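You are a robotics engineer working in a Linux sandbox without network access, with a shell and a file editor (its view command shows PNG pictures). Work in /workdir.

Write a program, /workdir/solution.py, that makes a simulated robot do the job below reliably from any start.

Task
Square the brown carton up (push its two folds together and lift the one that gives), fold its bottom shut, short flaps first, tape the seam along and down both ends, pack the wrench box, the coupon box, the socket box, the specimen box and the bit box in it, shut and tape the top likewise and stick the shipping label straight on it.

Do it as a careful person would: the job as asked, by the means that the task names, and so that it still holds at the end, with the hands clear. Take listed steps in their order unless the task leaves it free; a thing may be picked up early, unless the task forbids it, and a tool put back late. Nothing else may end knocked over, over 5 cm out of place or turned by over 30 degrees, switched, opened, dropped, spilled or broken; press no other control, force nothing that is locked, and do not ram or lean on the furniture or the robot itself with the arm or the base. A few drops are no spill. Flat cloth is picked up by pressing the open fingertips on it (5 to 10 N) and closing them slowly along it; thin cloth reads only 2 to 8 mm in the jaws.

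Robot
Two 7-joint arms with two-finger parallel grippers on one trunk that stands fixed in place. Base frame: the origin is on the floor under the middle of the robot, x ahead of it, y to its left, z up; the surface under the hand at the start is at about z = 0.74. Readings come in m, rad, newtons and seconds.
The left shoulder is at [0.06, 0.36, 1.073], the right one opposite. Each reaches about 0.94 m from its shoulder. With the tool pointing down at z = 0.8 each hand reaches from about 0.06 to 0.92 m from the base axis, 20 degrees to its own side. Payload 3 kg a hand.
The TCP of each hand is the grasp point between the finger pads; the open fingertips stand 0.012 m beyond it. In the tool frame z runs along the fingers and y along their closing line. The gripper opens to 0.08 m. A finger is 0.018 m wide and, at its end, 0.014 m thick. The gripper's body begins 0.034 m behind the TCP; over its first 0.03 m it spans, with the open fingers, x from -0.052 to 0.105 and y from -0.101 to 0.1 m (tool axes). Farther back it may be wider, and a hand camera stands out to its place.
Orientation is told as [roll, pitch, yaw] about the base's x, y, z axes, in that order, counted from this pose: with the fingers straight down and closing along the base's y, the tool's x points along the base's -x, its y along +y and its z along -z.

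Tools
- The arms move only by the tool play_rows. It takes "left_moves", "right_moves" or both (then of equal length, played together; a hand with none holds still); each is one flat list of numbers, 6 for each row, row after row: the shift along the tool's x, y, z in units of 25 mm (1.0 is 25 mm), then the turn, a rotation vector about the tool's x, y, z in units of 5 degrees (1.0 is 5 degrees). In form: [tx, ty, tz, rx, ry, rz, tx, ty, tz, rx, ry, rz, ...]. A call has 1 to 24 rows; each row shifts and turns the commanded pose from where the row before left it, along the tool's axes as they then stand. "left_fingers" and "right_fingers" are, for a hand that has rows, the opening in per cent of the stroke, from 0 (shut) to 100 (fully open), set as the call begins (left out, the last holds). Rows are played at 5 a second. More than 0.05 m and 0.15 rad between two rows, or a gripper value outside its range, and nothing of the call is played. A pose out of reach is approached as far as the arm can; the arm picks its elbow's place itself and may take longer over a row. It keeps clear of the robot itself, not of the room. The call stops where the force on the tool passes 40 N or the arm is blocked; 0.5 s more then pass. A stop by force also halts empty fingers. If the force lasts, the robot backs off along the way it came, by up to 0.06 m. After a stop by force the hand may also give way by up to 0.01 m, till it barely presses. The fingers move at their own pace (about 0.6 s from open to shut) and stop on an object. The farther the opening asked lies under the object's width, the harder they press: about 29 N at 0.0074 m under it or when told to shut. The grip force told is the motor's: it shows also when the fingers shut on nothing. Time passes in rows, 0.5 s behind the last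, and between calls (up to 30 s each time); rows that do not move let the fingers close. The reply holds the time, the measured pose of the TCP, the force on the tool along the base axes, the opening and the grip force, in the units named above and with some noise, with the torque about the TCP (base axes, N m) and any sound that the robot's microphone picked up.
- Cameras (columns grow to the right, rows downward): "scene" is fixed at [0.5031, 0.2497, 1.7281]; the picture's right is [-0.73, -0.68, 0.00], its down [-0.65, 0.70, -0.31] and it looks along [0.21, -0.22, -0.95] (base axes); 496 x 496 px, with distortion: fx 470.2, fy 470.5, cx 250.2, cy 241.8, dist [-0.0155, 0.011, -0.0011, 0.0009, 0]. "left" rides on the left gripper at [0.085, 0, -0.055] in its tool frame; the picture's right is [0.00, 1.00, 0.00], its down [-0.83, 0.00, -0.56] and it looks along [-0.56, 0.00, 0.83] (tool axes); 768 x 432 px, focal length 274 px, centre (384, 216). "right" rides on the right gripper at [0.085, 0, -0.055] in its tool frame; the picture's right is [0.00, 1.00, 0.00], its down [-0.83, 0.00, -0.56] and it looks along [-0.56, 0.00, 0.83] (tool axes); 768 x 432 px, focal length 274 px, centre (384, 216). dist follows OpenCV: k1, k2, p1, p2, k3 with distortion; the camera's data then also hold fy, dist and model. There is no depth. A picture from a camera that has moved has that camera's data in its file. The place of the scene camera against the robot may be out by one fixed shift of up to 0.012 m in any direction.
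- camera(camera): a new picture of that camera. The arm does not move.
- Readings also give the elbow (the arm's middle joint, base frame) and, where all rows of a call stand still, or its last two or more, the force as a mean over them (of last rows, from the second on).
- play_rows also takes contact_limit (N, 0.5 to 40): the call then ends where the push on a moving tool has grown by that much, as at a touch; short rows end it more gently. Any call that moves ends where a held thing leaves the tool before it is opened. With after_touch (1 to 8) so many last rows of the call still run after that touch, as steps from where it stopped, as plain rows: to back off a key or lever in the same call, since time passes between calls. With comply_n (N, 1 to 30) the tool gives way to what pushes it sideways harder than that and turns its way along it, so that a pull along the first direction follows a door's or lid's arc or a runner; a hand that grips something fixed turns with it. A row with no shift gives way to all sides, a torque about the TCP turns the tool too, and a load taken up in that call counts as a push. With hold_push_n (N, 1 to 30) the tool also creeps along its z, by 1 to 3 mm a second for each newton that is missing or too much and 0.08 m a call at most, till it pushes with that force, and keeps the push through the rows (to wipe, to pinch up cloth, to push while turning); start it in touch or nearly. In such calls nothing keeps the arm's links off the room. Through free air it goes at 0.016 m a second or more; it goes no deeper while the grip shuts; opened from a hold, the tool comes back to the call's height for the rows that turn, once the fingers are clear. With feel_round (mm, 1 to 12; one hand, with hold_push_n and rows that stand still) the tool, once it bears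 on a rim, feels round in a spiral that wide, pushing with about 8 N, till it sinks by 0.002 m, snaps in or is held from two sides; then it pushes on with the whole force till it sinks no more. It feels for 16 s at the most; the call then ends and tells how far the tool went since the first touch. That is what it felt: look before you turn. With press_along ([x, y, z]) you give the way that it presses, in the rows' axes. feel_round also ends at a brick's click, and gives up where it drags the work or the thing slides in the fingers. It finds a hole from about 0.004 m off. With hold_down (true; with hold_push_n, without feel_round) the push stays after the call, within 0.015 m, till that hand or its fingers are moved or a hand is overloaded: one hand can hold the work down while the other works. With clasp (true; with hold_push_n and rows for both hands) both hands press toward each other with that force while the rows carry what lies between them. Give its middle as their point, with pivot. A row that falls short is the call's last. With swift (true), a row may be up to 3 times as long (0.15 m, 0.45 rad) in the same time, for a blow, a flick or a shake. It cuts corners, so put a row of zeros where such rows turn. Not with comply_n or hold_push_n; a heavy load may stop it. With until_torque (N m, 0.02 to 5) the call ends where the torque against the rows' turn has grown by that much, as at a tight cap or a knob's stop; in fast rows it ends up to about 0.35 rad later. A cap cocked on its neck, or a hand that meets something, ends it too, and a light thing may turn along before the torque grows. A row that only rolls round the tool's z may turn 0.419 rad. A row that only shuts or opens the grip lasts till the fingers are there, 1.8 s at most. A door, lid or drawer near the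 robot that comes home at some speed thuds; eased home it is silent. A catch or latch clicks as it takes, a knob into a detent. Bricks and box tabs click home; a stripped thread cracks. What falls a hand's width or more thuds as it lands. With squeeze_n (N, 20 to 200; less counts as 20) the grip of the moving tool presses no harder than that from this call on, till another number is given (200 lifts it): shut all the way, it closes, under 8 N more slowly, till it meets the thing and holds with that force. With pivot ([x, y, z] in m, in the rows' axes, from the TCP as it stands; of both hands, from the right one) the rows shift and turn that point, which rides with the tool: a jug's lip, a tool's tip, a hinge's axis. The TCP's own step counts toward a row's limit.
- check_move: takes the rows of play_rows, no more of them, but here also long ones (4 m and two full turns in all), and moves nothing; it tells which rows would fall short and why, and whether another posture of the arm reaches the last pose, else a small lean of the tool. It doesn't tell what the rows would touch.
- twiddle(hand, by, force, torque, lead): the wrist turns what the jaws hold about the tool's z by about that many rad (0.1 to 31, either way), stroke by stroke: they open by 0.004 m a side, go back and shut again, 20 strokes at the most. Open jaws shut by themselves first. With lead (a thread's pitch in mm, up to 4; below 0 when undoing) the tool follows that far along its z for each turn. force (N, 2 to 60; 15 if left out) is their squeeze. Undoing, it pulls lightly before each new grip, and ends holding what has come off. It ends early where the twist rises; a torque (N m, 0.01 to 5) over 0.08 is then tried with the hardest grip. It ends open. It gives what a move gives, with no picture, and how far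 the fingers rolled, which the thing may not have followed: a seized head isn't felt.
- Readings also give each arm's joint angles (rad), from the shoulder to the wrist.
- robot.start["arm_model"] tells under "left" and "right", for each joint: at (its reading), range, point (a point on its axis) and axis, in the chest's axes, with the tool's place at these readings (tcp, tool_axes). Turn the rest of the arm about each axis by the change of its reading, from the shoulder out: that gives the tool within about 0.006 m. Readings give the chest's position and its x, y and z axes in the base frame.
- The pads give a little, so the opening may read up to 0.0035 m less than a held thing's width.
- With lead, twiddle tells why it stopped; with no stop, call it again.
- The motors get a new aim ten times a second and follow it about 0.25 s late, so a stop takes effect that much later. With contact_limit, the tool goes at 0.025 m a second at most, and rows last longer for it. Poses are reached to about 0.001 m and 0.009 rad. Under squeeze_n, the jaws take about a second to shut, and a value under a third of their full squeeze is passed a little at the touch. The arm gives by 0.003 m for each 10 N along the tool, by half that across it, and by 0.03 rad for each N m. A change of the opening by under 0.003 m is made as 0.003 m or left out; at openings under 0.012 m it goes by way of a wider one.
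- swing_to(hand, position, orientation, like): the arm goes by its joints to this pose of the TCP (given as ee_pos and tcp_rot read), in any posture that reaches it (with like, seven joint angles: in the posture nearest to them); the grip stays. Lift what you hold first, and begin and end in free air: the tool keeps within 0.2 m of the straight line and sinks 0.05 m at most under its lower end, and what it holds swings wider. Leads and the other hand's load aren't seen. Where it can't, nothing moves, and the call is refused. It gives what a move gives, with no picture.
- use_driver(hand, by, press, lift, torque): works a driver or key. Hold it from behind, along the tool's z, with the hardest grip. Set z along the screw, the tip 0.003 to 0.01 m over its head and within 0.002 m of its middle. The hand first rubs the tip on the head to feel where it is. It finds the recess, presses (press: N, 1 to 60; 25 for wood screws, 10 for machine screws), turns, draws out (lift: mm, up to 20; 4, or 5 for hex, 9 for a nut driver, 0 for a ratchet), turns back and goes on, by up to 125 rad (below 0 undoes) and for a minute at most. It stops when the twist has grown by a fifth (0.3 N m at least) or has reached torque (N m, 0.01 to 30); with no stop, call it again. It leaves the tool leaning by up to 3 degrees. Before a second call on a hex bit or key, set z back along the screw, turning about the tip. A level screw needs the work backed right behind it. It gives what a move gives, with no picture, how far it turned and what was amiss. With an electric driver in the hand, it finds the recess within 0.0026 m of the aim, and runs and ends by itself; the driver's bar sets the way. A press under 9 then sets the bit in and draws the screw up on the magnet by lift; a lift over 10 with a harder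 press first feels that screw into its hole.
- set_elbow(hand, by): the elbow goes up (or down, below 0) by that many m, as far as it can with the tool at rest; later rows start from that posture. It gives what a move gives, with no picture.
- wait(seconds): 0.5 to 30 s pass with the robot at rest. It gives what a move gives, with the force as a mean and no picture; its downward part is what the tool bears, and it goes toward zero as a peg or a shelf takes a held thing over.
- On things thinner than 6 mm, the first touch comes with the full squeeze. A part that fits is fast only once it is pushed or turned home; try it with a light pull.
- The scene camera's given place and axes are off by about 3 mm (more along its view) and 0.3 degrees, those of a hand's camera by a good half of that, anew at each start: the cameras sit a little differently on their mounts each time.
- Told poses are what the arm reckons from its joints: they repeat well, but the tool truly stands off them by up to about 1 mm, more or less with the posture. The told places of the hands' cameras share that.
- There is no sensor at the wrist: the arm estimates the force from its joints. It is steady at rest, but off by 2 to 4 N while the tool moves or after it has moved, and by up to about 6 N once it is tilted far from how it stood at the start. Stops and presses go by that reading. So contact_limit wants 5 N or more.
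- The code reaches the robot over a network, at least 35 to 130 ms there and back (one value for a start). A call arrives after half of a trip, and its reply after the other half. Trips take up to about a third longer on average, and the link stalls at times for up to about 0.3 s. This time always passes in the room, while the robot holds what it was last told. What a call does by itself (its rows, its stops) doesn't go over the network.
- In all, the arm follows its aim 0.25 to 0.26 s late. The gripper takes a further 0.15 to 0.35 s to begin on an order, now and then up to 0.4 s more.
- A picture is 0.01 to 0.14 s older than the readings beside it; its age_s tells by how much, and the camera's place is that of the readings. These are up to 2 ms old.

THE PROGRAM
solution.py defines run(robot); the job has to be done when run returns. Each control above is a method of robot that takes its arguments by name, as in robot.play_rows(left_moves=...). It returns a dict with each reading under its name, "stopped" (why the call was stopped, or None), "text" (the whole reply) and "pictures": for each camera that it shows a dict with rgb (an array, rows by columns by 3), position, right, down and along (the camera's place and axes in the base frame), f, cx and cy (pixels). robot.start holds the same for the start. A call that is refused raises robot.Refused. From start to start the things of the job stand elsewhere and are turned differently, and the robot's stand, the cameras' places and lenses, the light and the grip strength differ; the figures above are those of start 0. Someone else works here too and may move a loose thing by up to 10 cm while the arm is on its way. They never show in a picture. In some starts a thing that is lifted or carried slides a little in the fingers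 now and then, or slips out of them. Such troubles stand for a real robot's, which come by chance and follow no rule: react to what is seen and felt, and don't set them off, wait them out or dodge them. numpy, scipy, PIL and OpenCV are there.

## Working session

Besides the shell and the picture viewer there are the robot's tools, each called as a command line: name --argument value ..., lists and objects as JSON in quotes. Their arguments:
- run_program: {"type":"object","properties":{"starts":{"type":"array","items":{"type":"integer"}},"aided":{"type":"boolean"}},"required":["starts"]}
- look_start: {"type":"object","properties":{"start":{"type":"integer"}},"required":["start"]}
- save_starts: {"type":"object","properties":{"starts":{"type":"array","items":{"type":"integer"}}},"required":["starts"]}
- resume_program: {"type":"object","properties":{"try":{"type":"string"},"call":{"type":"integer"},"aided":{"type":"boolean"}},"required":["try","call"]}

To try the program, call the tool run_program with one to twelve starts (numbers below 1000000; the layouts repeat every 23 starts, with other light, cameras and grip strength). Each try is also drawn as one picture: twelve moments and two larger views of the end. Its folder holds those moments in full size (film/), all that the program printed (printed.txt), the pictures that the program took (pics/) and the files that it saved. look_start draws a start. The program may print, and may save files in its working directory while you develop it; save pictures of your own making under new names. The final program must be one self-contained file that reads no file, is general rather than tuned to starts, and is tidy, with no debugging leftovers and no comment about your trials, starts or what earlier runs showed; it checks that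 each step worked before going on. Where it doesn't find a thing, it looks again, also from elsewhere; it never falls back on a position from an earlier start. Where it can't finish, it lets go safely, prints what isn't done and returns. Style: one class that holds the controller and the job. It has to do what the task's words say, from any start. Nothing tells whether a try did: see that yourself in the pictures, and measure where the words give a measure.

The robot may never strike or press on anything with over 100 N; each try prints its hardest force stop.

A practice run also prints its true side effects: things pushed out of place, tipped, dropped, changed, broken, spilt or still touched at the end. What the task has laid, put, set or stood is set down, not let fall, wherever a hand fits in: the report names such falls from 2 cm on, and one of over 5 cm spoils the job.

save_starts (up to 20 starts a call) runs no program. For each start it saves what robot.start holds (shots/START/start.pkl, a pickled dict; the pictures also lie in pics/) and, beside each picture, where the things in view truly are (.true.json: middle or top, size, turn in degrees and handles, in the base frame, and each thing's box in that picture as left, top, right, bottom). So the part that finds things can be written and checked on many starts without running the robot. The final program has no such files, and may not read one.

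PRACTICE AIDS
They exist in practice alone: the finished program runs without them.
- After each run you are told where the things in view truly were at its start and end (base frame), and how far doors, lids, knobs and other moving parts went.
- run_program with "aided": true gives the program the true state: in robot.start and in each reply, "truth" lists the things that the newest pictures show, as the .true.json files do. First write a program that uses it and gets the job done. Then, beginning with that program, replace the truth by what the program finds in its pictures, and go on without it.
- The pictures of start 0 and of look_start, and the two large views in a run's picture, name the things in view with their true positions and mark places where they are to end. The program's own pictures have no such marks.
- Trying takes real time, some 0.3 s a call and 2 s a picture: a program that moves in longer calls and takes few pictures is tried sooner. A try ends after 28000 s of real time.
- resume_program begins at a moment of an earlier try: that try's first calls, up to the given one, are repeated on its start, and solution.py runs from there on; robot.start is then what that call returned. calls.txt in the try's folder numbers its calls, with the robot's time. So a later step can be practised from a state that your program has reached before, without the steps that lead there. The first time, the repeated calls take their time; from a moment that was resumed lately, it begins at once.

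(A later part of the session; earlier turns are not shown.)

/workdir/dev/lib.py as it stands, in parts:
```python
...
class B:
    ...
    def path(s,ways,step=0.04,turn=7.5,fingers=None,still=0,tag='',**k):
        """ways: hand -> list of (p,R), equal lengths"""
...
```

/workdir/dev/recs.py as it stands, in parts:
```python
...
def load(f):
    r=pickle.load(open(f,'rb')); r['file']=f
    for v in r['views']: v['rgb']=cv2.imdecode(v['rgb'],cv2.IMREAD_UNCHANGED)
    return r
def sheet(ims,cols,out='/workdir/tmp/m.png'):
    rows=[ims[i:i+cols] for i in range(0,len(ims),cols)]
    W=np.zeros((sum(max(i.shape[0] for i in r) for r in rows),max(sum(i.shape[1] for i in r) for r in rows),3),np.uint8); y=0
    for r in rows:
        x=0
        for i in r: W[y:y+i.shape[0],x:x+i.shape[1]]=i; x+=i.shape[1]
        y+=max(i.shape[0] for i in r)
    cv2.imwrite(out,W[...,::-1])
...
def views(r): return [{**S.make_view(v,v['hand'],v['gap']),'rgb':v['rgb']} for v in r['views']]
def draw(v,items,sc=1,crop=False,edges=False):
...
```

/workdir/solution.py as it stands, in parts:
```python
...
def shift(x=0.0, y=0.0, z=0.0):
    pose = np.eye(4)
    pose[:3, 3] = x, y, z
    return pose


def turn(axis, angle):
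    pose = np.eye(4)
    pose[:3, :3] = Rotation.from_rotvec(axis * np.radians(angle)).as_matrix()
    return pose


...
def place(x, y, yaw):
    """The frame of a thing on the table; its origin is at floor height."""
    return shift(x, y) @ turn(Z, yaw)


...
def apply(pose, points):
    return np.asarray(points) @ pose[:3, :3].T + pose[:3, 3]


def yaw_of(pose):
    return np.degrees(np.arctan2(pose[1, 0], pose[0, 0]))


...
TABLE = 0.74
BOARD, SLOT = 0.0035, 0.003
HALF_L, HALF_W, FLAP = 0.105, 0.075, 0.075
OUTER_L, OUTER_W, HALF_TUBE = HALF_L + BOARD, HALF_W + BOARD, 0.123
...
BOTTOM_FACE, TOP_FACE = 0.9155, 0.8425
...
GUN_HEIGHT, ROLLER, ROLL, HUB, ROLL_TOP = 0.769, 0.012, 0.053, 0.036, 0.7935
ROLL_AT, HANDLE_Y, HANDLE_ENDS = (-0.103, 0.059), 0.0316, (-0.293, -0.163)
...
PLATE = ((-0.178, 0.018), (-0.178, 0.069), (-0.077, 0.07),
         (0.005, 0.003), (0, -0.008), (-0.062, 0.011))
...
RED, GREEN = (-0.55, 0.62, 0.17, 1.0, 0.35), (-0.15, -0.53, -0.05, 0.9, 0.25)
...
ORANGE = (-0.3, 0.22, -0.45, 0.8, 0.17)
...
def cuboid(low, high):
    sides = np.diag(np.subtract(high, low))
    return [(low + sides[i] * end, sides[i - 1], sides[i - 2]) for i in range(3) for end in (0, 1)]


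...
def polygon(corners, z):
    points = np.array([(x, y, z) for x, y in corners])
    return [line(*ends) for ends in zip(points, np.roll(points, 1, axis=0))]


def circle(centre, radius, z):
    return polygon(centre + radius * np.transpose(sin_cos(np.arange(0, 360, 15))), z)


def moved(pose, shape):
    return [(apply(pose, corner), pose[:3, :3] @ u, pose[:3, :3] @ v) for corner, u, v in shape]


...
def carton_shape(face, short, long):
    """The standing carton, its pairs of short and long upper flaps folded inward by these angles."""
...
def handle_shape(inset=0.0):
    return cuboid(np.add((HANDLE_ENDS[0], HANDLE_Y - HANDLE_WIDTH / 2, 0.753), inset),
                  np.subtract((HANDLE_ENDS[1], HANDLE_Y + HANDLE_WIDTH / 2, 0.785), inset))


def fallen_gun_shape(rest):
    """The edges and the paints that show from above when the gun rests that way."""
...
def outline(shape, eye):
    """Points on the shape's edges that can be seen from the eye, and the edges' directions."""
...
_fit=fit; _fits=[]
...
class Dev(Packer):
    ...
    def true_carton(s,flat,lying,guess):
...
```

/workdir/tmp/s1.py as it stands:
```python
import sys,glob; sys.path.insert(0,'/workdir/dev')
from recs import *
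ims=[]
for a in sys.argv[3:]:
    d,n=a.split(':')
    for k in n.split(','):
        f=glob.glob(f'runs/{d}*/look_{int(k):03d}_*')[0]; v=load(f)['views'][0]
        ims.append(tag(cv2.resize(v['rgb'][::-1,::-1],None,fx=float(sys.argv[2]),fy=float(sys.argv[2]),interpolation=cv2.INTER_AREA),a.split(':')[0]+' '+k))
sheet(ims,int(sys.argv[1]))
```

View /workdir/tmp/m1.png

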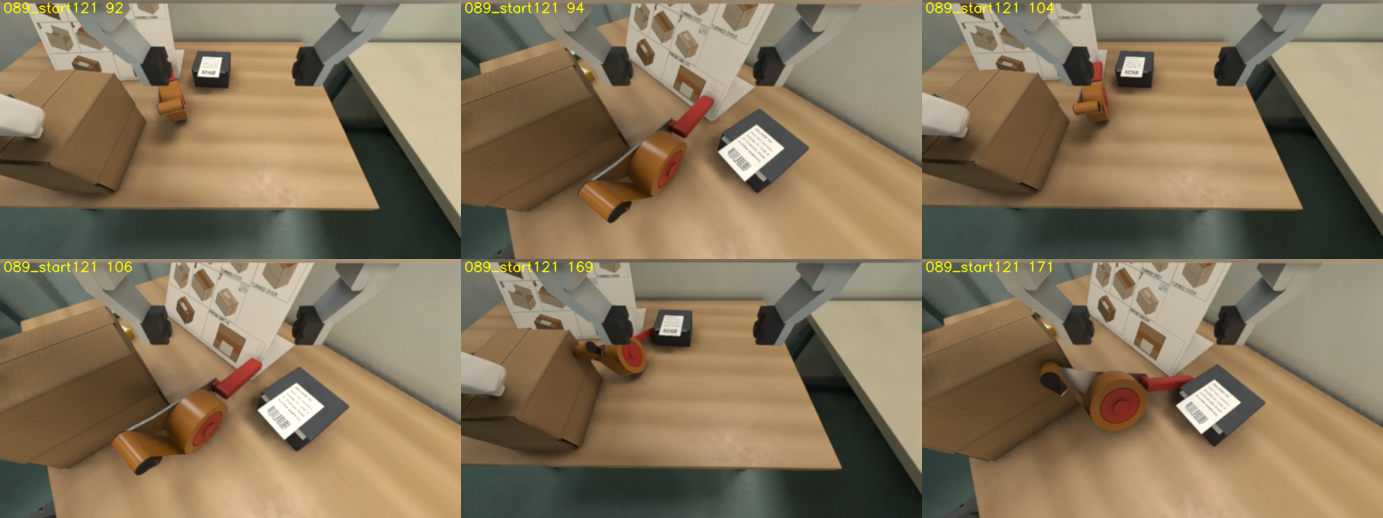

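View /workdir/tmp/m2.png

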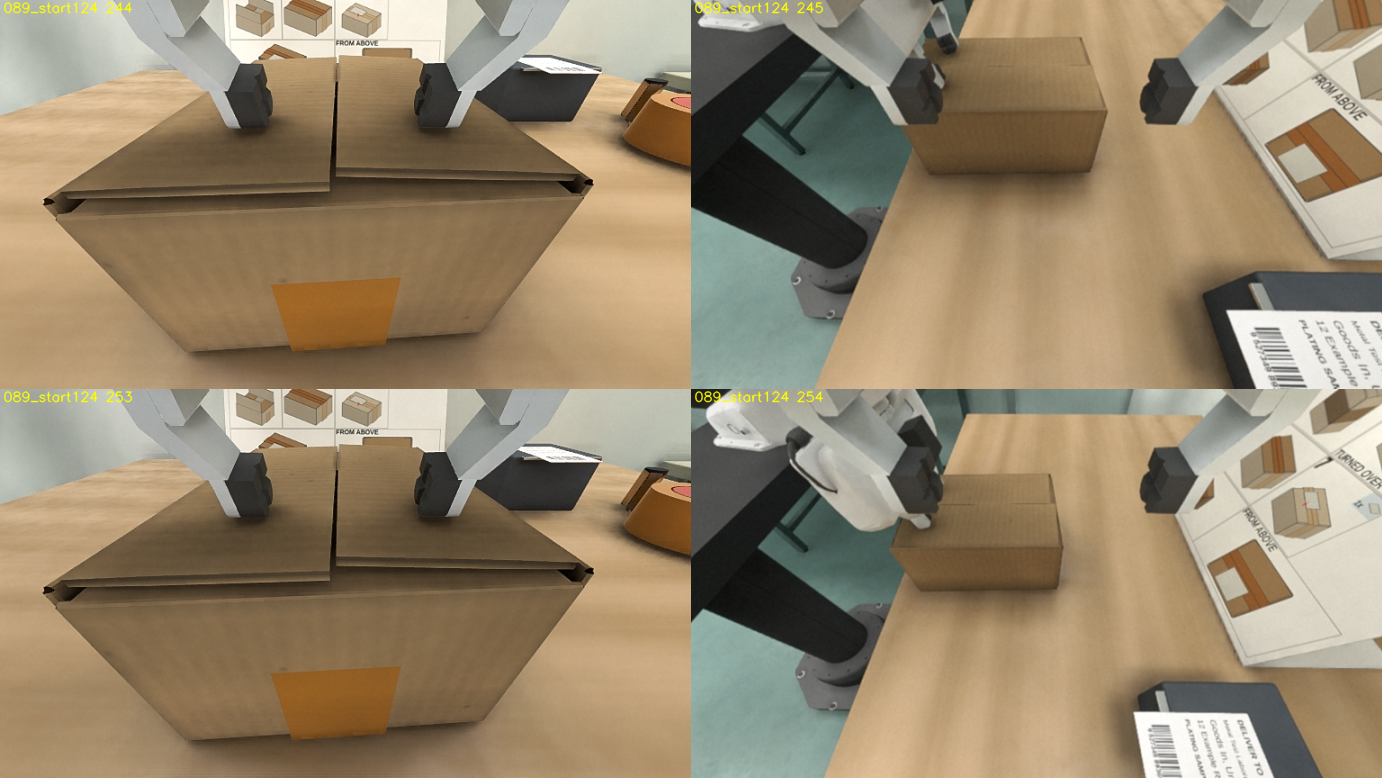

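```bash
cd /workdir && cat > tmp/h1.py <<'EOF'
import sys,glob; sys.path.insert(0,'/workdir/dev')
from recs import *
from solution import *
from solution import _fit
ims=[]
for d,k in (('089_start124',244),('089_start118',258),('089_start122',78)):
    rs=[load(glob.glob(f'runs/{d}/look_{n:03d}_*')[0]) for n in (k,k+1)]
    vs=[views(r)[0] for r in rs]; face=TOP_FACE if k>100 else BOTTOM_FACE
    sh=carton_shape(face,90,90)
    fr,m=_fit(sh,vs,rs[0]['carton'],0.02,5)
    print(d,m,[ _fit(sh,[v],fr,0.0005,0.1)[1] for v in vs],[len(outline(sh,apply(np.linalg.inv(fr),v['eye']))[0]) for v in vs])
    ims+=[draw(v,[(sh,fr,(0,255,0))],0.9) for v in vs]
sheet(ims,2)
EOF
python3 tmp/h1.py
```

```text
089_start124 [0.1362995] [array([0.11539856]), array([0.20828342])] [326, 215]
089_start118 [0.15266026] [array([0.14404648]), array([0.22689373])] [321, 213]
089_start122 [0.22154647] [array([0.20938082]), array([0.27316081])] [327, 234]
```

View /workdir/tmp/m.png

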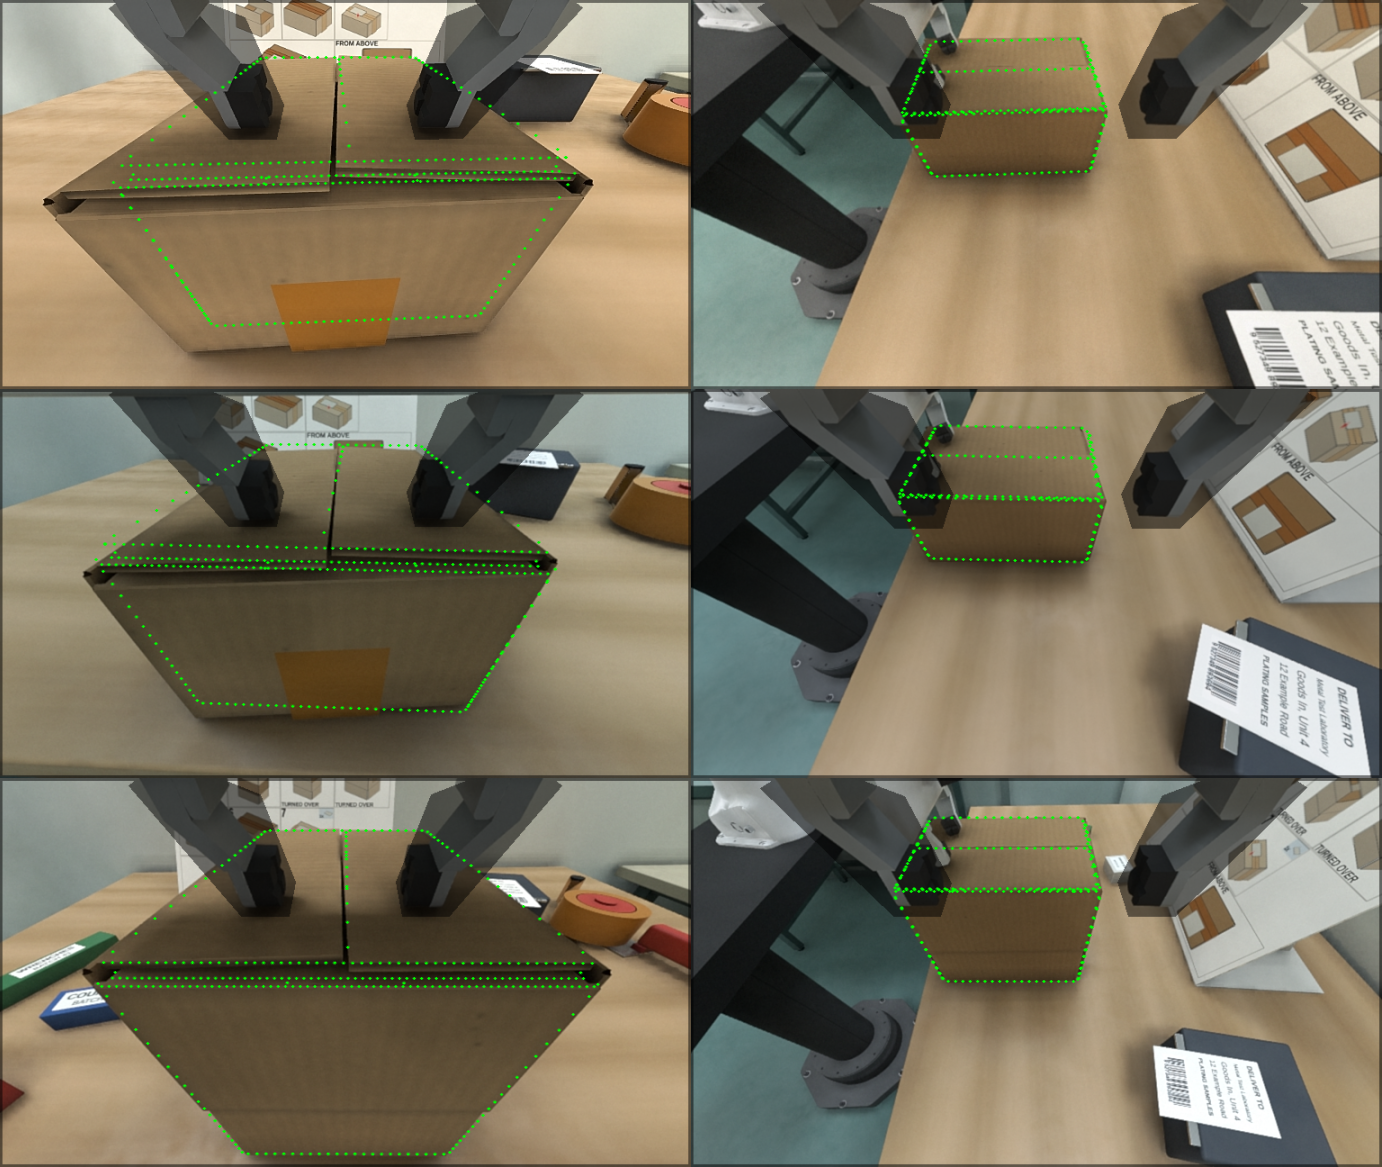

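```bash
cd /workdir && cat > tmp/h2.py <<'EOF'
import sys,glob; sys.path.insert(0,'/workdir/dev')
from recs import *
from solution import *
from solution import _fit,_wrap
from multiprocessing import Pool
import os
pairs=[]
for d in sorted(glob.glob('runs/0[5-9]*')):
    fs=sorted(glob.glob(d+'/look_*_tape_seam.pkl'))
    for a,b in zip(fs,fs[1:]):
        if int(b.split('look_')[1][:3])-int(a.split('look_')[1][:3])==1: pairs.append((a,b))
def shut(face,ex=0,ey=0,dz=0):
    x,y=OUTER_L+ex,OUTER_W+ey
    return (cuboid((-x,-y,TABLE),(x,y,face-0.006+dz))[:4]+
            [p for s in (-1,1) for p in cuboid((-HALF_L+SLOT,min(0,s*HALF_W),face-BOARD+dz),(HALF_L-SLOT,max(0,s*HALF_W),face+dz))])
def job(p):
    rs=[load(f) for f in p]
    if [r['views'][0]['camera'] for r in rs]!=['left','right']: return None
    vs=[views(r)[0] for r in rs]; face=TOP_FACE if rs[0]['views'][0]['hand'][2,3]<0.89 else BOTTOM_FACE
    out=[]
    for sh,v in ((carton_shape(face,90,90),vs),(shut(face),vs),(carton_shape(face,90,90),vs[1:]),(shut(face),vs[:1]),(shut(face),vs[1:])):
        fr,m=_fit(sh,v,rs[0]['carton'],0.02,5); out.append([fr[0,3]*1e3,fr[1,3]*1e3,yaw_of(fr),m[0]*100])
    class D: T={**rs[0]['T'],**rs[1]['T']}
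    t=Dev.true_carton(D,False,False,fr)
    return p[0][5:],face,np.array(out),None if t is None else [t[0,3]*1e3,t[1,3]*1e3,yaw_of(t)]
if __name__=='__main__':
    print(len(pairs),os.cpu_count())
    R=[r for r in Pool(os.cpu_count()).map(job,pairs) if r]
    pickle.dump(R,open('tmp/h2.pkl','wb'))
    for face in (BOTTOM_FACE,TOP_FACE):
        A=np.array([r[2] for r in R if r[1]==face]); print(face,len(A))
        print(' match pct',np.percentile(A[:,:,3],(0,5,25,50),axis=0).round(1).tolist())
        D=A[:,:,:3]-A[:,1:2,:3]; print(' vs new mean',D.mean(0).round(1).tolist(),'sd',D.std(0).round(1).tolist())
        B=np.array([r[2][:,:3]-r[3] for r in R if r[1]==face and r[3]]); print(' truth',len(B),B.mean(0).round(1).tolist(),B.std(0).round(1).tolist())
EOF
time python3 tmp/h2.py
```

```text
101 2
0.9155 52
 match pct [[15.1, 12.8, 18.6, 11.6, 15.7], [15.4, 13.5, 19.8, 12.5, 16.6], [17.6, 15.5, 22.1, 15.1, 17.9], [18.5, 16.7, 22.9, 16.6, 19.2]]
 vs new mean [[0.9, -0.7, -0.1], [0.0, 0.0, 0.0], [-0.1, -0.7, 1.1], [0.0, 0.1, -0.0], [-1.2, -0.2, -0.1]] sd [[1.9, 2.0, 1.1], [0.0, 0.0, 0.0], [2.4, 1.7, 1.2], [0.9, 4.1, 0.7], [2.3, 1.9, 1.4]]
 truth 40 [[0.8, 0.0, -0.5], [-0.0, 0.8, -0.3], [-0.1, 0.1, 0.8], [-0.1, 0.5, -0.3], [-1.2, 0.6, -0.4]] [[1.1, 1.7, 0.7], [1.5, 2.0, 1.1], [1.7, 1.8, 0.8], [1.5, 3.2, 1.1], [1.7, 2.4, 0.7]]
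0.8425 49
 match pct [[13.2, 12.9, 18.8, 13.6, 14.8], [14.2, 13.5, 21.3, 13.8, 15.8], [16.3, 14.3, 22.8, 14.8, 16.8], [17.0, 15.4, 23.6, 15.6, 17.6]]
 vs new mean [[2.7, 0.3, -0.4], [0.0, 0.0, 0.0], [5.1, -0.5, -0.8], [-0.1, 0.1, 0.1], [2.4, -1.3, -1.2]] sd [[3.0, 3.8, 1.9], [0.0, 0.0, 0.0], [2.9, 3.1, 1.5], [1.0, 3.3, 1.3], [3.1, 3.4, 1.5]]
 truth 35 [[0.7, -1.3, 0.2], [-1.0, -1.9, 0.2], [3.5, -2.3, -0.3], [-1.2, -1.8, 0.3], [0.9, -3.0, -0.6]] [[2.0, 2.8, 1.2], [1.3, 2.6, 1.3], [1.3, 2.3, 0.7], [1.6, 3.6, 1.6], [1.4, 3.8, 0.7]]
real	2m41.846s
user	5m6.593s
sys	0m3.964s
```

```bash
cd /workdir && cat > tmp/h3.py <<'EOF'
import pickle,numpy as np
np.set_printoptions(suppress=True,linewidth=200)
R=pickle.load(open('tmp/h2.pkl','rb'))
for n,face,A,t in R:
    if face<0.9 and (n.startswith('089') or t):
        ref=np.array(t) if t else A[0,:3]
        print(n[:21],'T' if t else ' ',*[f"[{a[0]-ref[0]:5.1f} {a[1]-ref[1]:5.1f} {a[2]-ref[2]:4.1f} m{a[3]:.0f}]" for a in A])
EOF
python3 tmp/h3.py
```

```text
051_start9/look_254_t T [  0.8  -1.8 -0.1 m20] [ -2.2  -6.3 -0.9 m16] [  2.8  -2.3 -0.7 m29] [ -2.2  -6.3 -0.9 m15] [ -0.2  -5.3 -0.7 m19]
051_start9/look_301_t T [ -1.4   0.7  0.2 m17] [ -1.9  -5.8 -0.7 m14] [  3.6  -1.3 -1.2 m25] [ -1.9  -5.8 -0.7 m14] [  0.1  -5.3 -1.3 m17]
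053_start9/look_002_t T [ -0.2  -0.5 -0.5 m20] [ -2.2  -5.0 -0.3 m16] [  1.8  -0.5 -0.5 m28] [ -2.8  -6.0 -1.1 m15] [ -0.2  -3.5 -1.8 m20]
054_start23/look_252_ T [ -1.0  -0.8  0.8 m16] [ -2.5  -3.8 -0.5 m15] [  4.0  -4.8 -0.5 m23] [ -2.5  -3.8 -0.5 m16] [  2.5  -3.8 -0.5 m16]
054_start23/look_255_ T [  3.0  -6.3 -2.7 m16] [ -2.5  -4.3 -0.5 m15] [  4.0  -5.3 -1.1 m25] [ -2.5  -3.8 -0.5 m16] [  1.5  -4.8 -0.5 m17]
054_start26/look_275_ T [ -1.4   0.4 -0.8 m17] [  0.1   0.4  0.5 m15] [  2.6  -2.1 -0.4 m23] [  0.1   0.9  0.5 m14] [ -0.9  -3.1 -0.4 m18]
054_start26/look_323_ T [  4.1  -2.0 -1.5 m16] [ -0.9  -2.0  0.3 m14] [  3.6  -2.0 -1.5 m22] [ -0.9  -1.5  0.3 m14] [  0.6  -3.0 -1.7 m18]
054_start26/look_326_ T [  4.1  -1.6 -1.7 m17] [ -0.9  -1.1  0.0 m15] [  2.6  -1.6 -1.5 m23] [ -0.9  -1.1  0.0 m15] [  1.1  -1.6 -1.5 m18]
054_start29/look_252_ T [  3.5  -2.4  0.6 m20] [  2.5  -1.4 -0.8 m17] [  3.5  -2.4 -0.1 m24] [  2.5  -1.4 -0.5 m18] [  1.0  -4.9 -1.4 m17]
054_start5/look_266_t T [  0.1   0.2  1.5 m19] [ -2.4   0.7  3.0 m18] [  4.6   1.2 -0.9 m25] [ -2.4   0.7  3.2 m19] [  1.1   3.2 -0.9 m18]
056_start27/look_242_ T [ -0.8  -1.2  1.5 m18] [ -1.3  -0.2 -0.5 m16] [  3.7  -1.2 -0.1 m22] [ -1.3  -0.2 -0.5 m17] [  2.2  -0.2 -0.1 m17]
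056_start30/look_265_ T [  0.0  -2.2  1.0 m18] [  0.0   2.8 -0.1 m18] [  3.5  -1.2  0.8 m22] [  0.0   2.8 -0.1 m19] [  0.5   0.8  1.2 m18]
056_start31/look_243_ T [  2.6  -6.8  1.2 m18] [  1.6   0.2 -0.6 m16] [  4.1  -6.3 -0.1 m27] [  1.6   0.2 -0.6 m17] [  1.6  -9.8 -0.8 m17]
056_start32/look_243_ T [ -1.1  -7.3  1.1 m17] [ -0.6  -4.8 -1.5 m14] [  1.4  -6.8  0.0 m25] [  1.9  -0.8 -4.7 m15] [ -1.6 -11.8 -0.4 m16]
056_start32/look_255_ T [  3.0  -5.7 -2.7 m16] [ -1.5  -5.7  1.0 m15] [  2.0  -7.2 -0.8 m23] [ -1.5  -5.2  1.6 m16] [ -1.0 -10.2 -1.4 m16]
056_start34/look_255_ T [ -1.3   3.2 -1.1 m19] [ -0.3  -0.8 -0.5 m18] [  7.2   1.2 -0.3 m24] [ -0.3  -0.8 -0.3 m18] [  4.2   0.7 -0.5 m21]
056_start46/look_266_ T [  0.5   1.7  0.8 m18] [ -0.5  -1.3  0.8 m16] [  3.0  -1.3 -0.1 m24] [ -0.5  -1.3  0.8 m17] [  1.0   2.2  0.2 m18]
056_start46/look_285_ T [  0.5   1.7  0.6 m18] [  0.0  -0.8 -0.0 m17] [  2.5  -1.3  0.8 m24] [  0.0  -0.3 -0.9 m17] [  0.5   2.2  1.0 m17]
056_start47/look_242_ T [ -0.5  -0.3  0.8 m17] [ -1.0  -0.3 -0.5 m15] [  5.0  -2.8 -0.3 m24] [ -1.0  -0.3 -0.9 m17] [  1.5  -7.3 -0.3 m16]
056_start48/look_263_ T [ -1.3   3.1  1.1 m17] [ -1.3   1.1  0.2 m14] [  3.2  -2.9  0.4 m23] [ -3.3  -1.4  3.0 m14] [ -0.3  -4.9  0.2 m16]
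056_start51/look_254_ T [ -1.3  -1.2  0.5 m19] [ -2.3  -2.7  0.9 m17] [  2.2  -0.2 -0.2 m23] [ -2.3  -2.7  0.9 m18] [ -0.3  -0.7 -0.2 m17]
056_start52/look_287_ T [  0.4  -0.9  0.1 m19] [ -0.1  -5.9  1.3 m15] [  2.4  -3.4  0.3 m23] [ -1.6  13.1  2.2 m15] [  0.4  -0.4  0.0 m17]
067_start46/look_026_ T [  0.0   2.1  0.5 m18] [ -0.5  -1.4  0.2 m16] [  3.0  -1.4 -0.4 m24] [ -0.5  -1.4  0.2 m16] [  0.5  -2.9 -2.1 m18]
068_start28/look_254_ T [  2.4  -5.1  1.2 m16] [  0.9  -2.1  0.9 m14] [  3.9  -4.6 -1.2 m23] [  0.9  -2.1  1.1 m14] [  0.9  -5.1 -1.4 m15]
068_start30/look_242_ T [ -0.3  -0.7  2.1 m17] [ -0.8   4.3  1.4 m18] [  3.7  -1.2  1.2 m22] [ -0.8   4.3  1.4 m20] [  2.2  -1.2 -0.1 m17]
068_start32/look_257_ T [  4.0  -5.8 -1.8 m16] [ -2.0  -4.8  1.2 m14] [  3.0  -6.8 -1.1 m23] [ -2.0  -4.8  1.6 m15] [ -0.5  -9.3 -1.4 m16]
068_start35/look_242_ T [ -2.8  -3.8 -0.1 m16] [ -4.3  -1.3  1.2 m18] [  2.2  -3.3 -0.3 m26] [ -4.8  -1.8  0.5 m20] [ -0.3  -0.8 -0.3 m18]
068_start46/look_268_ T [  1.0   1.1 -0.1 m19] [ -1.5  -1.9 -0.1 m17] [  3.0  -0.9 -0.3 m25] [ -1.5  -1.9 -0.1 m17] [  1.0   1.6 -0.5 m18]
068_start47/look_253_ T [  0.3  -1.9  0.5 m17] [ -1.7  -3.4  1.6 m16] [  4.8  -2.4 -0.6 m24] [ -1.7  -3.4  1.8 m17] [  1.3  -4.9 -0.8 m16]
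068_start47/look_274_ T [ -0.2  -1.7  0.5 m19] [ -1.7  -3.7 -1.6 m15] [  4.3  -2.2 -0.1 m27] [ -1.2  -2.7 -1.6 m15] [  0.8  -6.2 -0.3 m18]
068_start49/look_264_ T [ -1.4   3.7  1.3 m16] [ -0.9  -2.3  0.4 m15] [  3.6  -1.8  0.9 m22] [ -1.4  -2.8 -0.3 m16] [  1.1  -4.3 -1.3 m17]
068_start53/look_258_ T [ -0.3   0.1  1.4 m17] [ -1.8  -2.4  3.2 m14] [  5.7   2.1  0.7 m22] [ -1.3  -5.9  3.2 m15] [  2.7   0.6  0.0 m17]
068_start54/look_266_ T [  5.7  -4.3  1.9 m17] [  0.7   4.2 -4.3 m13] [  6.7  -1.8  0.2 m24] [ -5.3  -5.3  2.5 m14] [  5.2   1.7 -0.7 m19]
068_start69/look_256_ T [  1.0   0.6  1.2 m21] [  0.0  -0.9 -0.1 m15] [  4.5   1.6 -0.3 m25] [ -0.5  -6.9 -0.5 m16] [  2.0   2.6 -0.3 m18]
068_start71/look_255_ T [  3.4  -0.4 -1.1 m18] [ -1.6  -2.9  1.7 m16] [  2.4  -1.9 -0.4 m26] [ -1.6  -2.9  1.7 m15] [ -1.1  -4.9  0.0 m20]
089_start115/look_258   [  0.0   0.0  0.0 m17] [ -5.5  -2.0  1.7 m16] [  0.5  -0.5 -1.3 m23] [ -5.5  -1.5  2.1 m16] [ -3.0  -2.0 -1.3 m17]
089_start116/look_245   [  0.0   0.0  0.0 m17] [ -5.5  -5.5  1.9 m15] [ -1.0  -1.5  0.0 m25] [ -5.5  -5.5  1.9 m14] [ -4.5  -5.5  0.2 m18]
089_start117/look_248   [  0.0   0.0  0.0 m18] [ -4.5  -3.0  2.6 m15] [ -3.5  -2.0  2.2 m22] [ -4.5  -3.0  2.8 m15] [ -5.5  -3.0 -0.2 m17]
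089_start118/look_258   [  0.0   0.0  0.0 m15] [ -6.0  -4.5  5.0 m14] [  1.0  -2.5  1.8 m24] [ -6.0  -4.5  5.0 m14] [ -2.0  -2.0  2.0 m18]
089_start119/look_246   [  0.0   0.0  0.0 m18] [ -1.5  -7.0  1.9 m15] [  3.0  -1.0 -0.7 m27] [ -1.5  -7.0  1.9 m16] [  0.0  -4.0 -1.8 m18]
089_start120/look_246   [  0.0   0.0  0.0 m20] [ -1.0  -1.0  0.2 m18] [  0.0   2.5 -1.3 m23] [ -1.0  -1.0  0.2 m20] [ -2.5   1.5 -2.0 m16]
089_start122/look_261   [  0.0   0.0  0.0 m17] [ -5.5   1.0  3.9 m14] [  0.5  -1.0  1.8 m27] [ -4.5   3.0  0.9 m14] [ -3.0  -3.5  1.3 m18]
089_start123/look_273   [  0.0   0.0  0.0 m15] [ -2.0  -0.5 -2.2 m14] [  3.5   0.5 -2.0 m24] [ -2.0   0.0 -2.2 m15] [ -1.5  -3.5 -2.0 m15]
089_start124/look_244   [  0.0   0.0  0.0 m14] [-12.5   3.0  1.2 m14] [  0.5   0.0 -0.2 m21] [-12.5   3.0  1.2 m15] [ -2.0   0.5 -0.7 m18]
089_start124/look_247   [  0.0   0.0  0.0 m14] [-11.5   4.0  1.2 m13] [  0.5  -1.0 -0.7 m21] [-11.5   4.0  1.2 m15] [  0.0   0.0 -2.0 m20]
089_start124/look_250   [  0.0   0.0  0.0 m13] [ -7.5   5.0  1.0 m13] [  7.0   1.0 -1.1 m19] [ -7.0   6.0  1.2 m15] [  4.0   1.5 -0.9 m18]
089_start124/look_253   [  0.0   0.0  0.0 m15] [ -6.5   5.5  1.5 m14] [  4.5   0.5  0.4 m23] [ -6.5   5.5  1.5 m15] [  3.5   1.5 -0.7 m22]
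089_start125/look_281   [  0.0   0.0  0.0 m17] [  0.5   4.0  0.6 m16] [  0.0  -1.0 -0.4 m24] [  0.5   4.0  0.6 m18] [ -4.0  -4.0  0.0 m16]
089_start126/look_246   [  0.0   0.0  0.0 m16] [ -1.5   7.5  0.2 m18] [  1.5   2.5 -1.5 m25] [ -2.0   7.5  1.5 m20] [ -1.0   2.0 -1.5 m18]
```

```bash
cd /workdir && awk '$1>=95 && $1<=186' runs/089_start121/log.txt | grep -v "look " | cut -c1-150 | grep -v turn_toward | head -60; python3 tmp/s1.py 4 0.45 089_start121:92,104,117,130,143,156,169,180,94,106,119,132,145,158,171,182
```

```text
97 tip_gun:1065 265s r e[0.5 0.5 0.2] F[-1 2 0] g0.0/17 q[-0.2 0.7 0.1 1.6 0.5 1.0 -2.5]
98 tip_gun:1066 269s r e[-0.0 0.4 0.4] F[-2 0 1] g0.0/16 q[-0.1 0.6 0.2 1.8 0.6 0.8 -2.4]
99 withdraw:537 271s r e[-0.1 0.3 0.5] F[-2 0 0] g15.0/0 q[-0.1 0.6 0.2 1.8 0.6 0.8 -2.4]
100 withdraw:538 273s r e[0.1 0.4 -0.1] F[-2 0 -0] g15.0/0 q[-0.1 0.5 0.2 1.8 0.5 0.9 -2.4]
101 withdraw:539 274s r e[-0.2 -0.3 -0.8] F[-1 -1 -0] g15.0/0 q[-0.2 0.4 0.2 1.8 0.5 1.0 -2.3]
105 find_fallen_gun:1121 284s r e[0.2 0.3 0.0] F[-1 1 0] g80.0/0 q[-0.0 0.8 0.2 0.9 -0.2 1.4 -0.7]
109 tip_gun:1065 320s r e[-0.1 -0.2 -0.5] F[-2 2 1] g0.0/16 q[-0.2 0.8 0.2 1.4 0.4 1.0 -2.4]
110 tip_gun:1066 324s r e[-0.2 0.3 -0.2] F[-2 0 0] g0.0/15 q[-0.1 0.7 0.3 1.6 0.4 0.9 -2.3]
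111 withdraw:537 326s r e[-0.3 0.3 -0.1] F[-2 0 0] g15.0/0 q[-0.1 0.7 0.3 1.6 0.4 0.9 -2.3]
112 withdraw:538 327s r e[-0.4 -0.4 -0.2] F[-2 2 -0] g15.0/0 q[-0.2 0.6 0.3 1.6 0.4 1.0 -2.3]
113 withdraw:539 328s r e[-0.2 0.2 -0.4] F[-1 1 -1] g15.0/0 q[-0.2 0.6 0.3 1.5 0.4 1.1 -2.2]
118 find_fallen_gun:1121 340s r e[0.3 0.9 0.2] F[-1 0 -1] g79.8/0 q[-0.1 0.8 0.3 1.0 -0.2 1.4 -0.7]
122 tip_gun:1065 376s r e[0.2 -0.0 -0.2] F[-2 0 0] g0.0/15 q[-0.3 0.7 0.3 1.7 0.4 0.9 -2.4]
123 tip_gun:1066 380s r e[-0.7 -0.2 0.3] F[-1 -0 0] g0.0/16 q[-0.3 0.6 0.4 1.8 0.4 0.8 -2.3]
124 withdraw:537 381s r e[-0.8 -0.2 0.5] F[-1 -0 0] g15.0/0 q[-0.3 0.6 0.4 1.8 0.4 0.8 -2.3]
125 withdraw:538 383s r e[-0.5 0.0 -0.1] F[-1 0 0] g15.0/0 q[-0.3 0.5 0.4 1.8 0.4 0.9 -2.3]
126 withdraw:539 384s r e[-0.5 0.2 0.1] F[-2 0 -1] g15.0/0 q[-0.3 0.4 0.4 1.8 0.4 1.0 -2.3]
131 find_fallen_gun:1121 395s r e[-0.5 1.5 0.2] F[-0 1 1] g80.0/0 q[-0.1 0.8 0.3 1.0 -0.3 1.4 -0.7]
135 tip_gun:1065 431s r e[0.3 0.2 0.5] F[-3 1 0] g0.0/16 q[-0.4 0.8 0.4 1.4 0.3 1.0 -2.3]
136 tip_gun:1066 435s r e[0.8 -0.8 0.3] F[-1 0 -0] g0.0/17 q[-0.3 0.8 0.5 1.6 0.3 0.9 -2.2]
137 withdraw:537 436s r e[0.7 -0.8 0.4] F[-1 0 -0] g15.0/0 q[-0.3 0.8 0.5 1.6 0.3 0.9 -2.2]
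138 withdraw:538 438s r e[0.6 -0.5 0.1] F[-2 -0 -1] g15.0/0 q[-0.3 0.7 0.5 1.6 0.3 0.9 -2.2]
139 withdraw:539 439s r e[1.2 -1.2 0.8] F[-2 1 -1] g15.0/0 q[-0.3 0.6 0.5 1.5 0.3 1.0 -2.2]
144 find_fallen_gun:1121 450s r e[0.0 1.7 0.6] F[-1 -0 0] g79.6/0 q[-0.2 0.9 0.5 1.0 -0.3 1.4 -0.7]
148 tip_gun:1065 488s r e[-0.2 0.4 -0.0] F[-2 -0 0] g0.0/17 q[-0.5 0.7 0.5 1.7 0.3 0.9 -2.3]
149 tip_gun:1066 492s r e[-0.9 -0.4 0.8] F[-3 -0 1] g0.0/16 q[-0.4 0.6 0.6 1.8 0.3 0.7 -2.2]
150 withdraw:537 493s r e[-1.1 -0.1 -0.2] F[-2 0 0] g15.0/0 q[-0.4 0.6 0.6 1.8 0.3 0.7 -2.2]
151 withdraw:538 495s r e[-0.4 -0.4 -0.0] F[-1 2 -2] g15.0/0 q[-0.5 0.5 0.6 1.8 0.3 0.8 -2.3]
152 withdraw:539 496s r e[-1.2 -0.5 0.2] F[-1 0 -1] g15.0/0 q[-0.5 0.4 0.6 1.8 0.3 1.0 -2.2]
157 find_fallen_gun:1121 507s r e[-0.8 2.3 0.8] F[0 0 -0] g80.0/0 q[-0.2 0.9 0.5 0.9 -0.4 1.4 -0.6]
161 tip_gun:1065 545s r e[0.9 -0.8 -0.4] F[-2 -1 0] g0.0/16 q[-0.5 0.7 0.6 1.7 0.1 0.9 -2.2]
162 tip_gun:1066 549s r e[0.9 -1.7 0.1] F[-0 -4 1] g0.0/17 q[-0.4 0.8 0.7 1.7 0.1 0.8 -2.1]
163 withdraw:537 550s r e[0.0 -0.4 0.1] F[-1 -1 1] g15.0/0 q[-0.4 0.8 0.7 1.7 0.1 0.8 -2.1]
164 withdraw:538 552s r e[0.3 -0.3 -0.5] F[-2 1 -1] g15.0/0 q[-0.5 0.7 0.7 1.7 0.2 0.9 -2.1]
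165 withdraw:539 553s r e[-0.4 -0.1 -0.7] F[-1 0 0] g15.0/0 q[-0.5 0.6 0.7 1.6 0.2 1.0 -2.1]
170 find_fallen_gun:1121 564s r e[-0.1 3.1 0.9] F[0 -0 0] g80.0/0 q[-0.3 0.9 0.6 1.0 -0.5 1.4 -0.6]
174 drag_gun:1074 602s r e[-0.3 1.2 45.7] F[-2 -1 0] g19.8/0 q[-0.4 0.9 0.7 1.7 -0.1 0.1 -1.5] stopped in row 5 (right hand): the force on the tool ch
175 withdraw:537 603s r e[-0.5 -1.1 0.4] F[-2 -0 -1] g34.8/0 q[-0.4 0.9 0.7 1.7 -0.1 0.1 -1.5]
176 withdraw:538 605s r e[-0.4 -0.5 -0.5] F[-2 1 -0] g34.8/0 q[-0.6 0.8 0.8 1.9 -0.1 0.1 -1.5]
177 withdraw:539 606s r e[-1.5 -0.7 -0.3] F[-2 1 -1] g34.8/0 q[-0.6 0.7 0.9 1.9 -0.0 0.2 -1.4]
181 find_fallen_gun:1121 616s r e[1.0 -0.3 1.2] F[1 -0 -1] g79.6/0 q[-0.4 1.0 0.8 0.9 -0.7 1.5 -0.6]
185 drag_gun:1074 656s r e[0.9 0.1 44.7] F[-2 0 1] g20.0/0 q[-0.5 1.0 0.7 1.7 -0.4 0.1 -1.2] stopped in row 5 (right hand): the force on the tool chan
186 withdraw:537 658s r e[1.2 -1.4 1.9] F[-1 -0 2] g34.3/0 q[-0.5 1.0 0.7 1.7 -0.4 0.1 -1.2]
```

View /workdir/tmp/m.png

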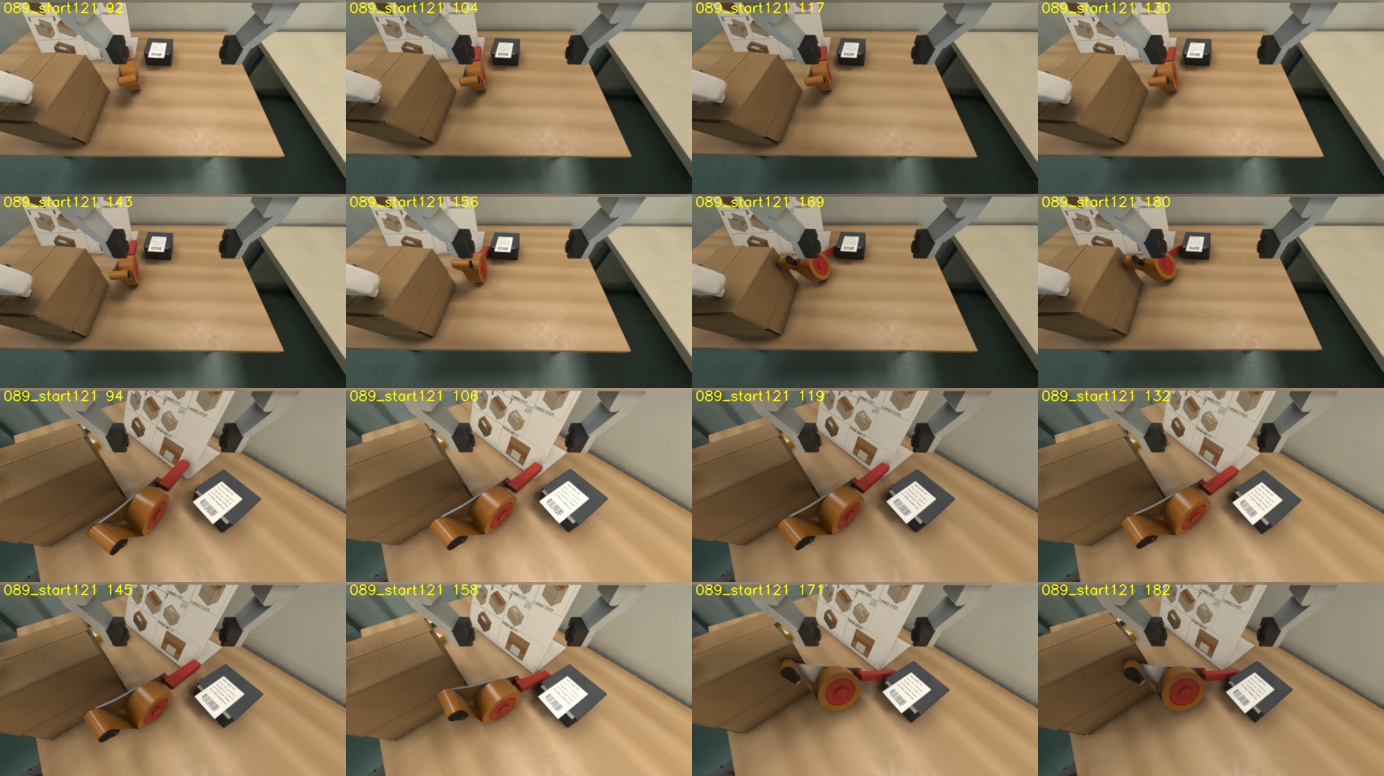

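```bash
cd /workdir && cat tmp/g6.py; cat > tmp/h4.py <<'EOF'
import sys,glob; sys.path.insert(0,'/workdir/dev')
from recs import *
from solution import *
from solution import _fit
ims=[]
for d,ks,fr in (('089_start121',(92,94),place(0.792,-0.243,-155)),('089_start121',(104,106),place(0.844,-0.237,-162))):
    vs=[views(load(glob.glob(f'runs/{d}/look_{n:03d}_*')[0]))[0] for n in ks]
    e,p=fallen_gun_shape(3)
    print(_fit(e,vs,fr,0.002,1,p)[1])
    ims+=[draw(v,[(e,fr,(0,255,0))],2,True) for v in vs]
sheet(ims,4)
EOF
python3 tmp/h4.py
```

```text
import sys,glob,time; sys.path.insert(0,'/workdir/dev')
from recs import *
from solution import *
from multiprocessing import Pool
cases=[('082',3,5,3),('082',16,18,3),('082',27,29,3),('082',39,41,3),('078',3,5,3),('078',16,18,3),('078',29,31,0),('085',6,8,2),('085',18,20,0),('081',3,5,1),('083',3,5,0),('084',4,6,0)]
def one(c):
    cv2.setNumThreads(1)
    run,a,b,true=c
    V=[views(load(glob.glob(f'runs/{run}*/look_{n:03d}*')[0]))[0] for n in (a,b)]; t=time.time()
    g,_=Packer.see_roll(V)
    res=[]
    for rest in range(4):
        e,p=fallen_gun_shape(rest); f,m=max((fit(e,V,g@turn(Z,y),0.04,30,p) for y in range(0,360,60)),key=lambda r:r[1]@(3,1,1)); res.append((f,m))
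    sc=[m@(3,1,1) for f,m in res]; b=int(np.argmax(sc))
    print(c,g[:2,3].round(2),'best',b,res[true][0][:2,3].round(3),round(yaw_of(res[true][0])),*[(m*100).astype(int) for f,m in res],round(time.time()-t),flush=True)
    out=[]
    for v in V:
        im=draw(v,[(fallen_gun_shape(true)[0],res[true][0],(0,255,255))],2,True); k=250/max(im.shape); out.append(cv2.resize(im,None,fx=k,fy=k,interpolation=cv2.INTER_AREA))
    return out
with Pool(2) as p: R=p.map(one,cases)
sheet([i for r in R[:6]+R[7:8] for i in r],6)
[0.12654692 0.47957516 0.49209932]
[0.13370984 0.79804825 0.47840965]
```

View /workdir/tmp/m.png

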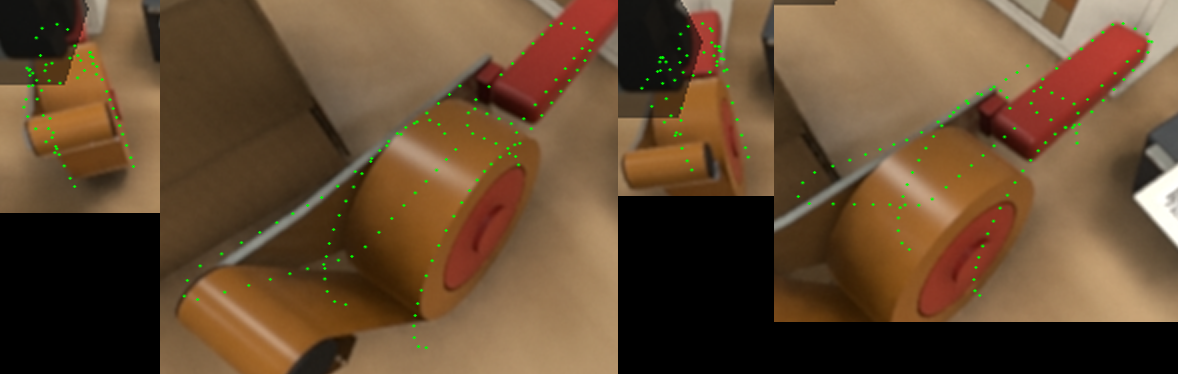

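```bash
cd /workdir && cat > tmp/h5.py <<'EOF'
import sys,glob; sys.path.insert(0,'/workdir/dev')
from recs import *
from solution import *
from solution import _fit
from multiprocessing import Pool
def shape(pitch,roll=-90,z=0.794):
    R=shift(z=z)@turn(Y,pitch)@turn(X,roll)@np.linalg.inv(shift(*ROLL_AT,GUN_HEIGHT))
    rings=lambda r:circle(ROLL_AT,r,ROLL_TOP)+circle(ROLL_AT,r,2*GUN_HEIGHT-ROLL_TOP)
    up=lambda L:[p for p in moved(R,L) if p[0][2]>z-0.01]
    e=moved(R,handle_shape()+circle(ROLL_AT,HUB,ROLL_TOP)+circle(ROLL_AT,ROLL,ROLL_TOP))+up(circle(ROLL_AT,ROLL,2*GUN_HEIGHT-ROLL_TOP)+polygon(PLATE,TABLE+0.001))
    return e,[(moved(R,handle_shape(0.004)+circle(ROLL_AT,HUB-0.008,ROLL_TOP)),RED),(up(circle(ROLL_AT,ROLL,GUN_HEIGHT)+circle((0,0),ROLLER,GUN_HEIGHT)),ORANGE)]
def one(c):
    cv2.setNumThreads(1)
    d,ks,fr=c
    vs=[views(load(glob.glob(f'runs/{d}*/look_{n:03d}_*')[0]))[0] for n in ks]
    res=[]
    for pitch in (-30,-22,-15,-8,0,10):
        for roll in (-90,-100,-80):
            e,p=shape(pitch,roll); f,m=_fit(e,vs,fr,0.04,15,p); res.append((m@(3,1,1),pitch,roll,f,m))
    res.sort(key=lambda r:-r[0])
    for r in res[:4]: print(ks,r[1],r[2],r[3][:2,3].round(3),round(yaw_of(r[3])),r[4].round(2),flush=True)
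    return [draw(v,[(shape(*res[0][1:3])[0],res[0][3],(0,255,0))],1.6,True) for v in vs]
with Pool(2) as p: R=p.map(one,[('089_start121',(92,94),place(0.81,-0.243,-155)),('089_start121',(104,106),place(0.82,-0.237,-162))])
sheet([i for r in R for i in r],4)
EOF
time python3 tmp/h5.py
```

```text
(92, 94) -8 -90 [ 0.808 -0.238] -161 [0.2  0.56 0.5 ]
(92, 94) -8 -100 [ 0.808 -0.234] -162 [0.16 0.53 0.55]
(92, 94) -15 -90 [ 0.804 -0.24 ] -159 [0.18 0.51 0.47]
(92, 94) -15 -100 [ 0.814 -0.234] -158 [0.14 0.56 0.5 ]
(104, 106) -8 -90 [ 0.806 -0.238] -170 [0.2  0.63 0.5 ]
(104, 106) -15 -90 [ 0.802 -0.239] -166 [0.19 0.6  0.52]
(104, 106) -15 -100 [ 0.812 -0.236] -166 [0.13 0.65 0.52]
(104, 106) -8 -100 [ 0.806 -0.233] -170 [0.15 0.58 0.53]
real	0m15.107s
user	0m29.393s
sys	0m0.179s
```

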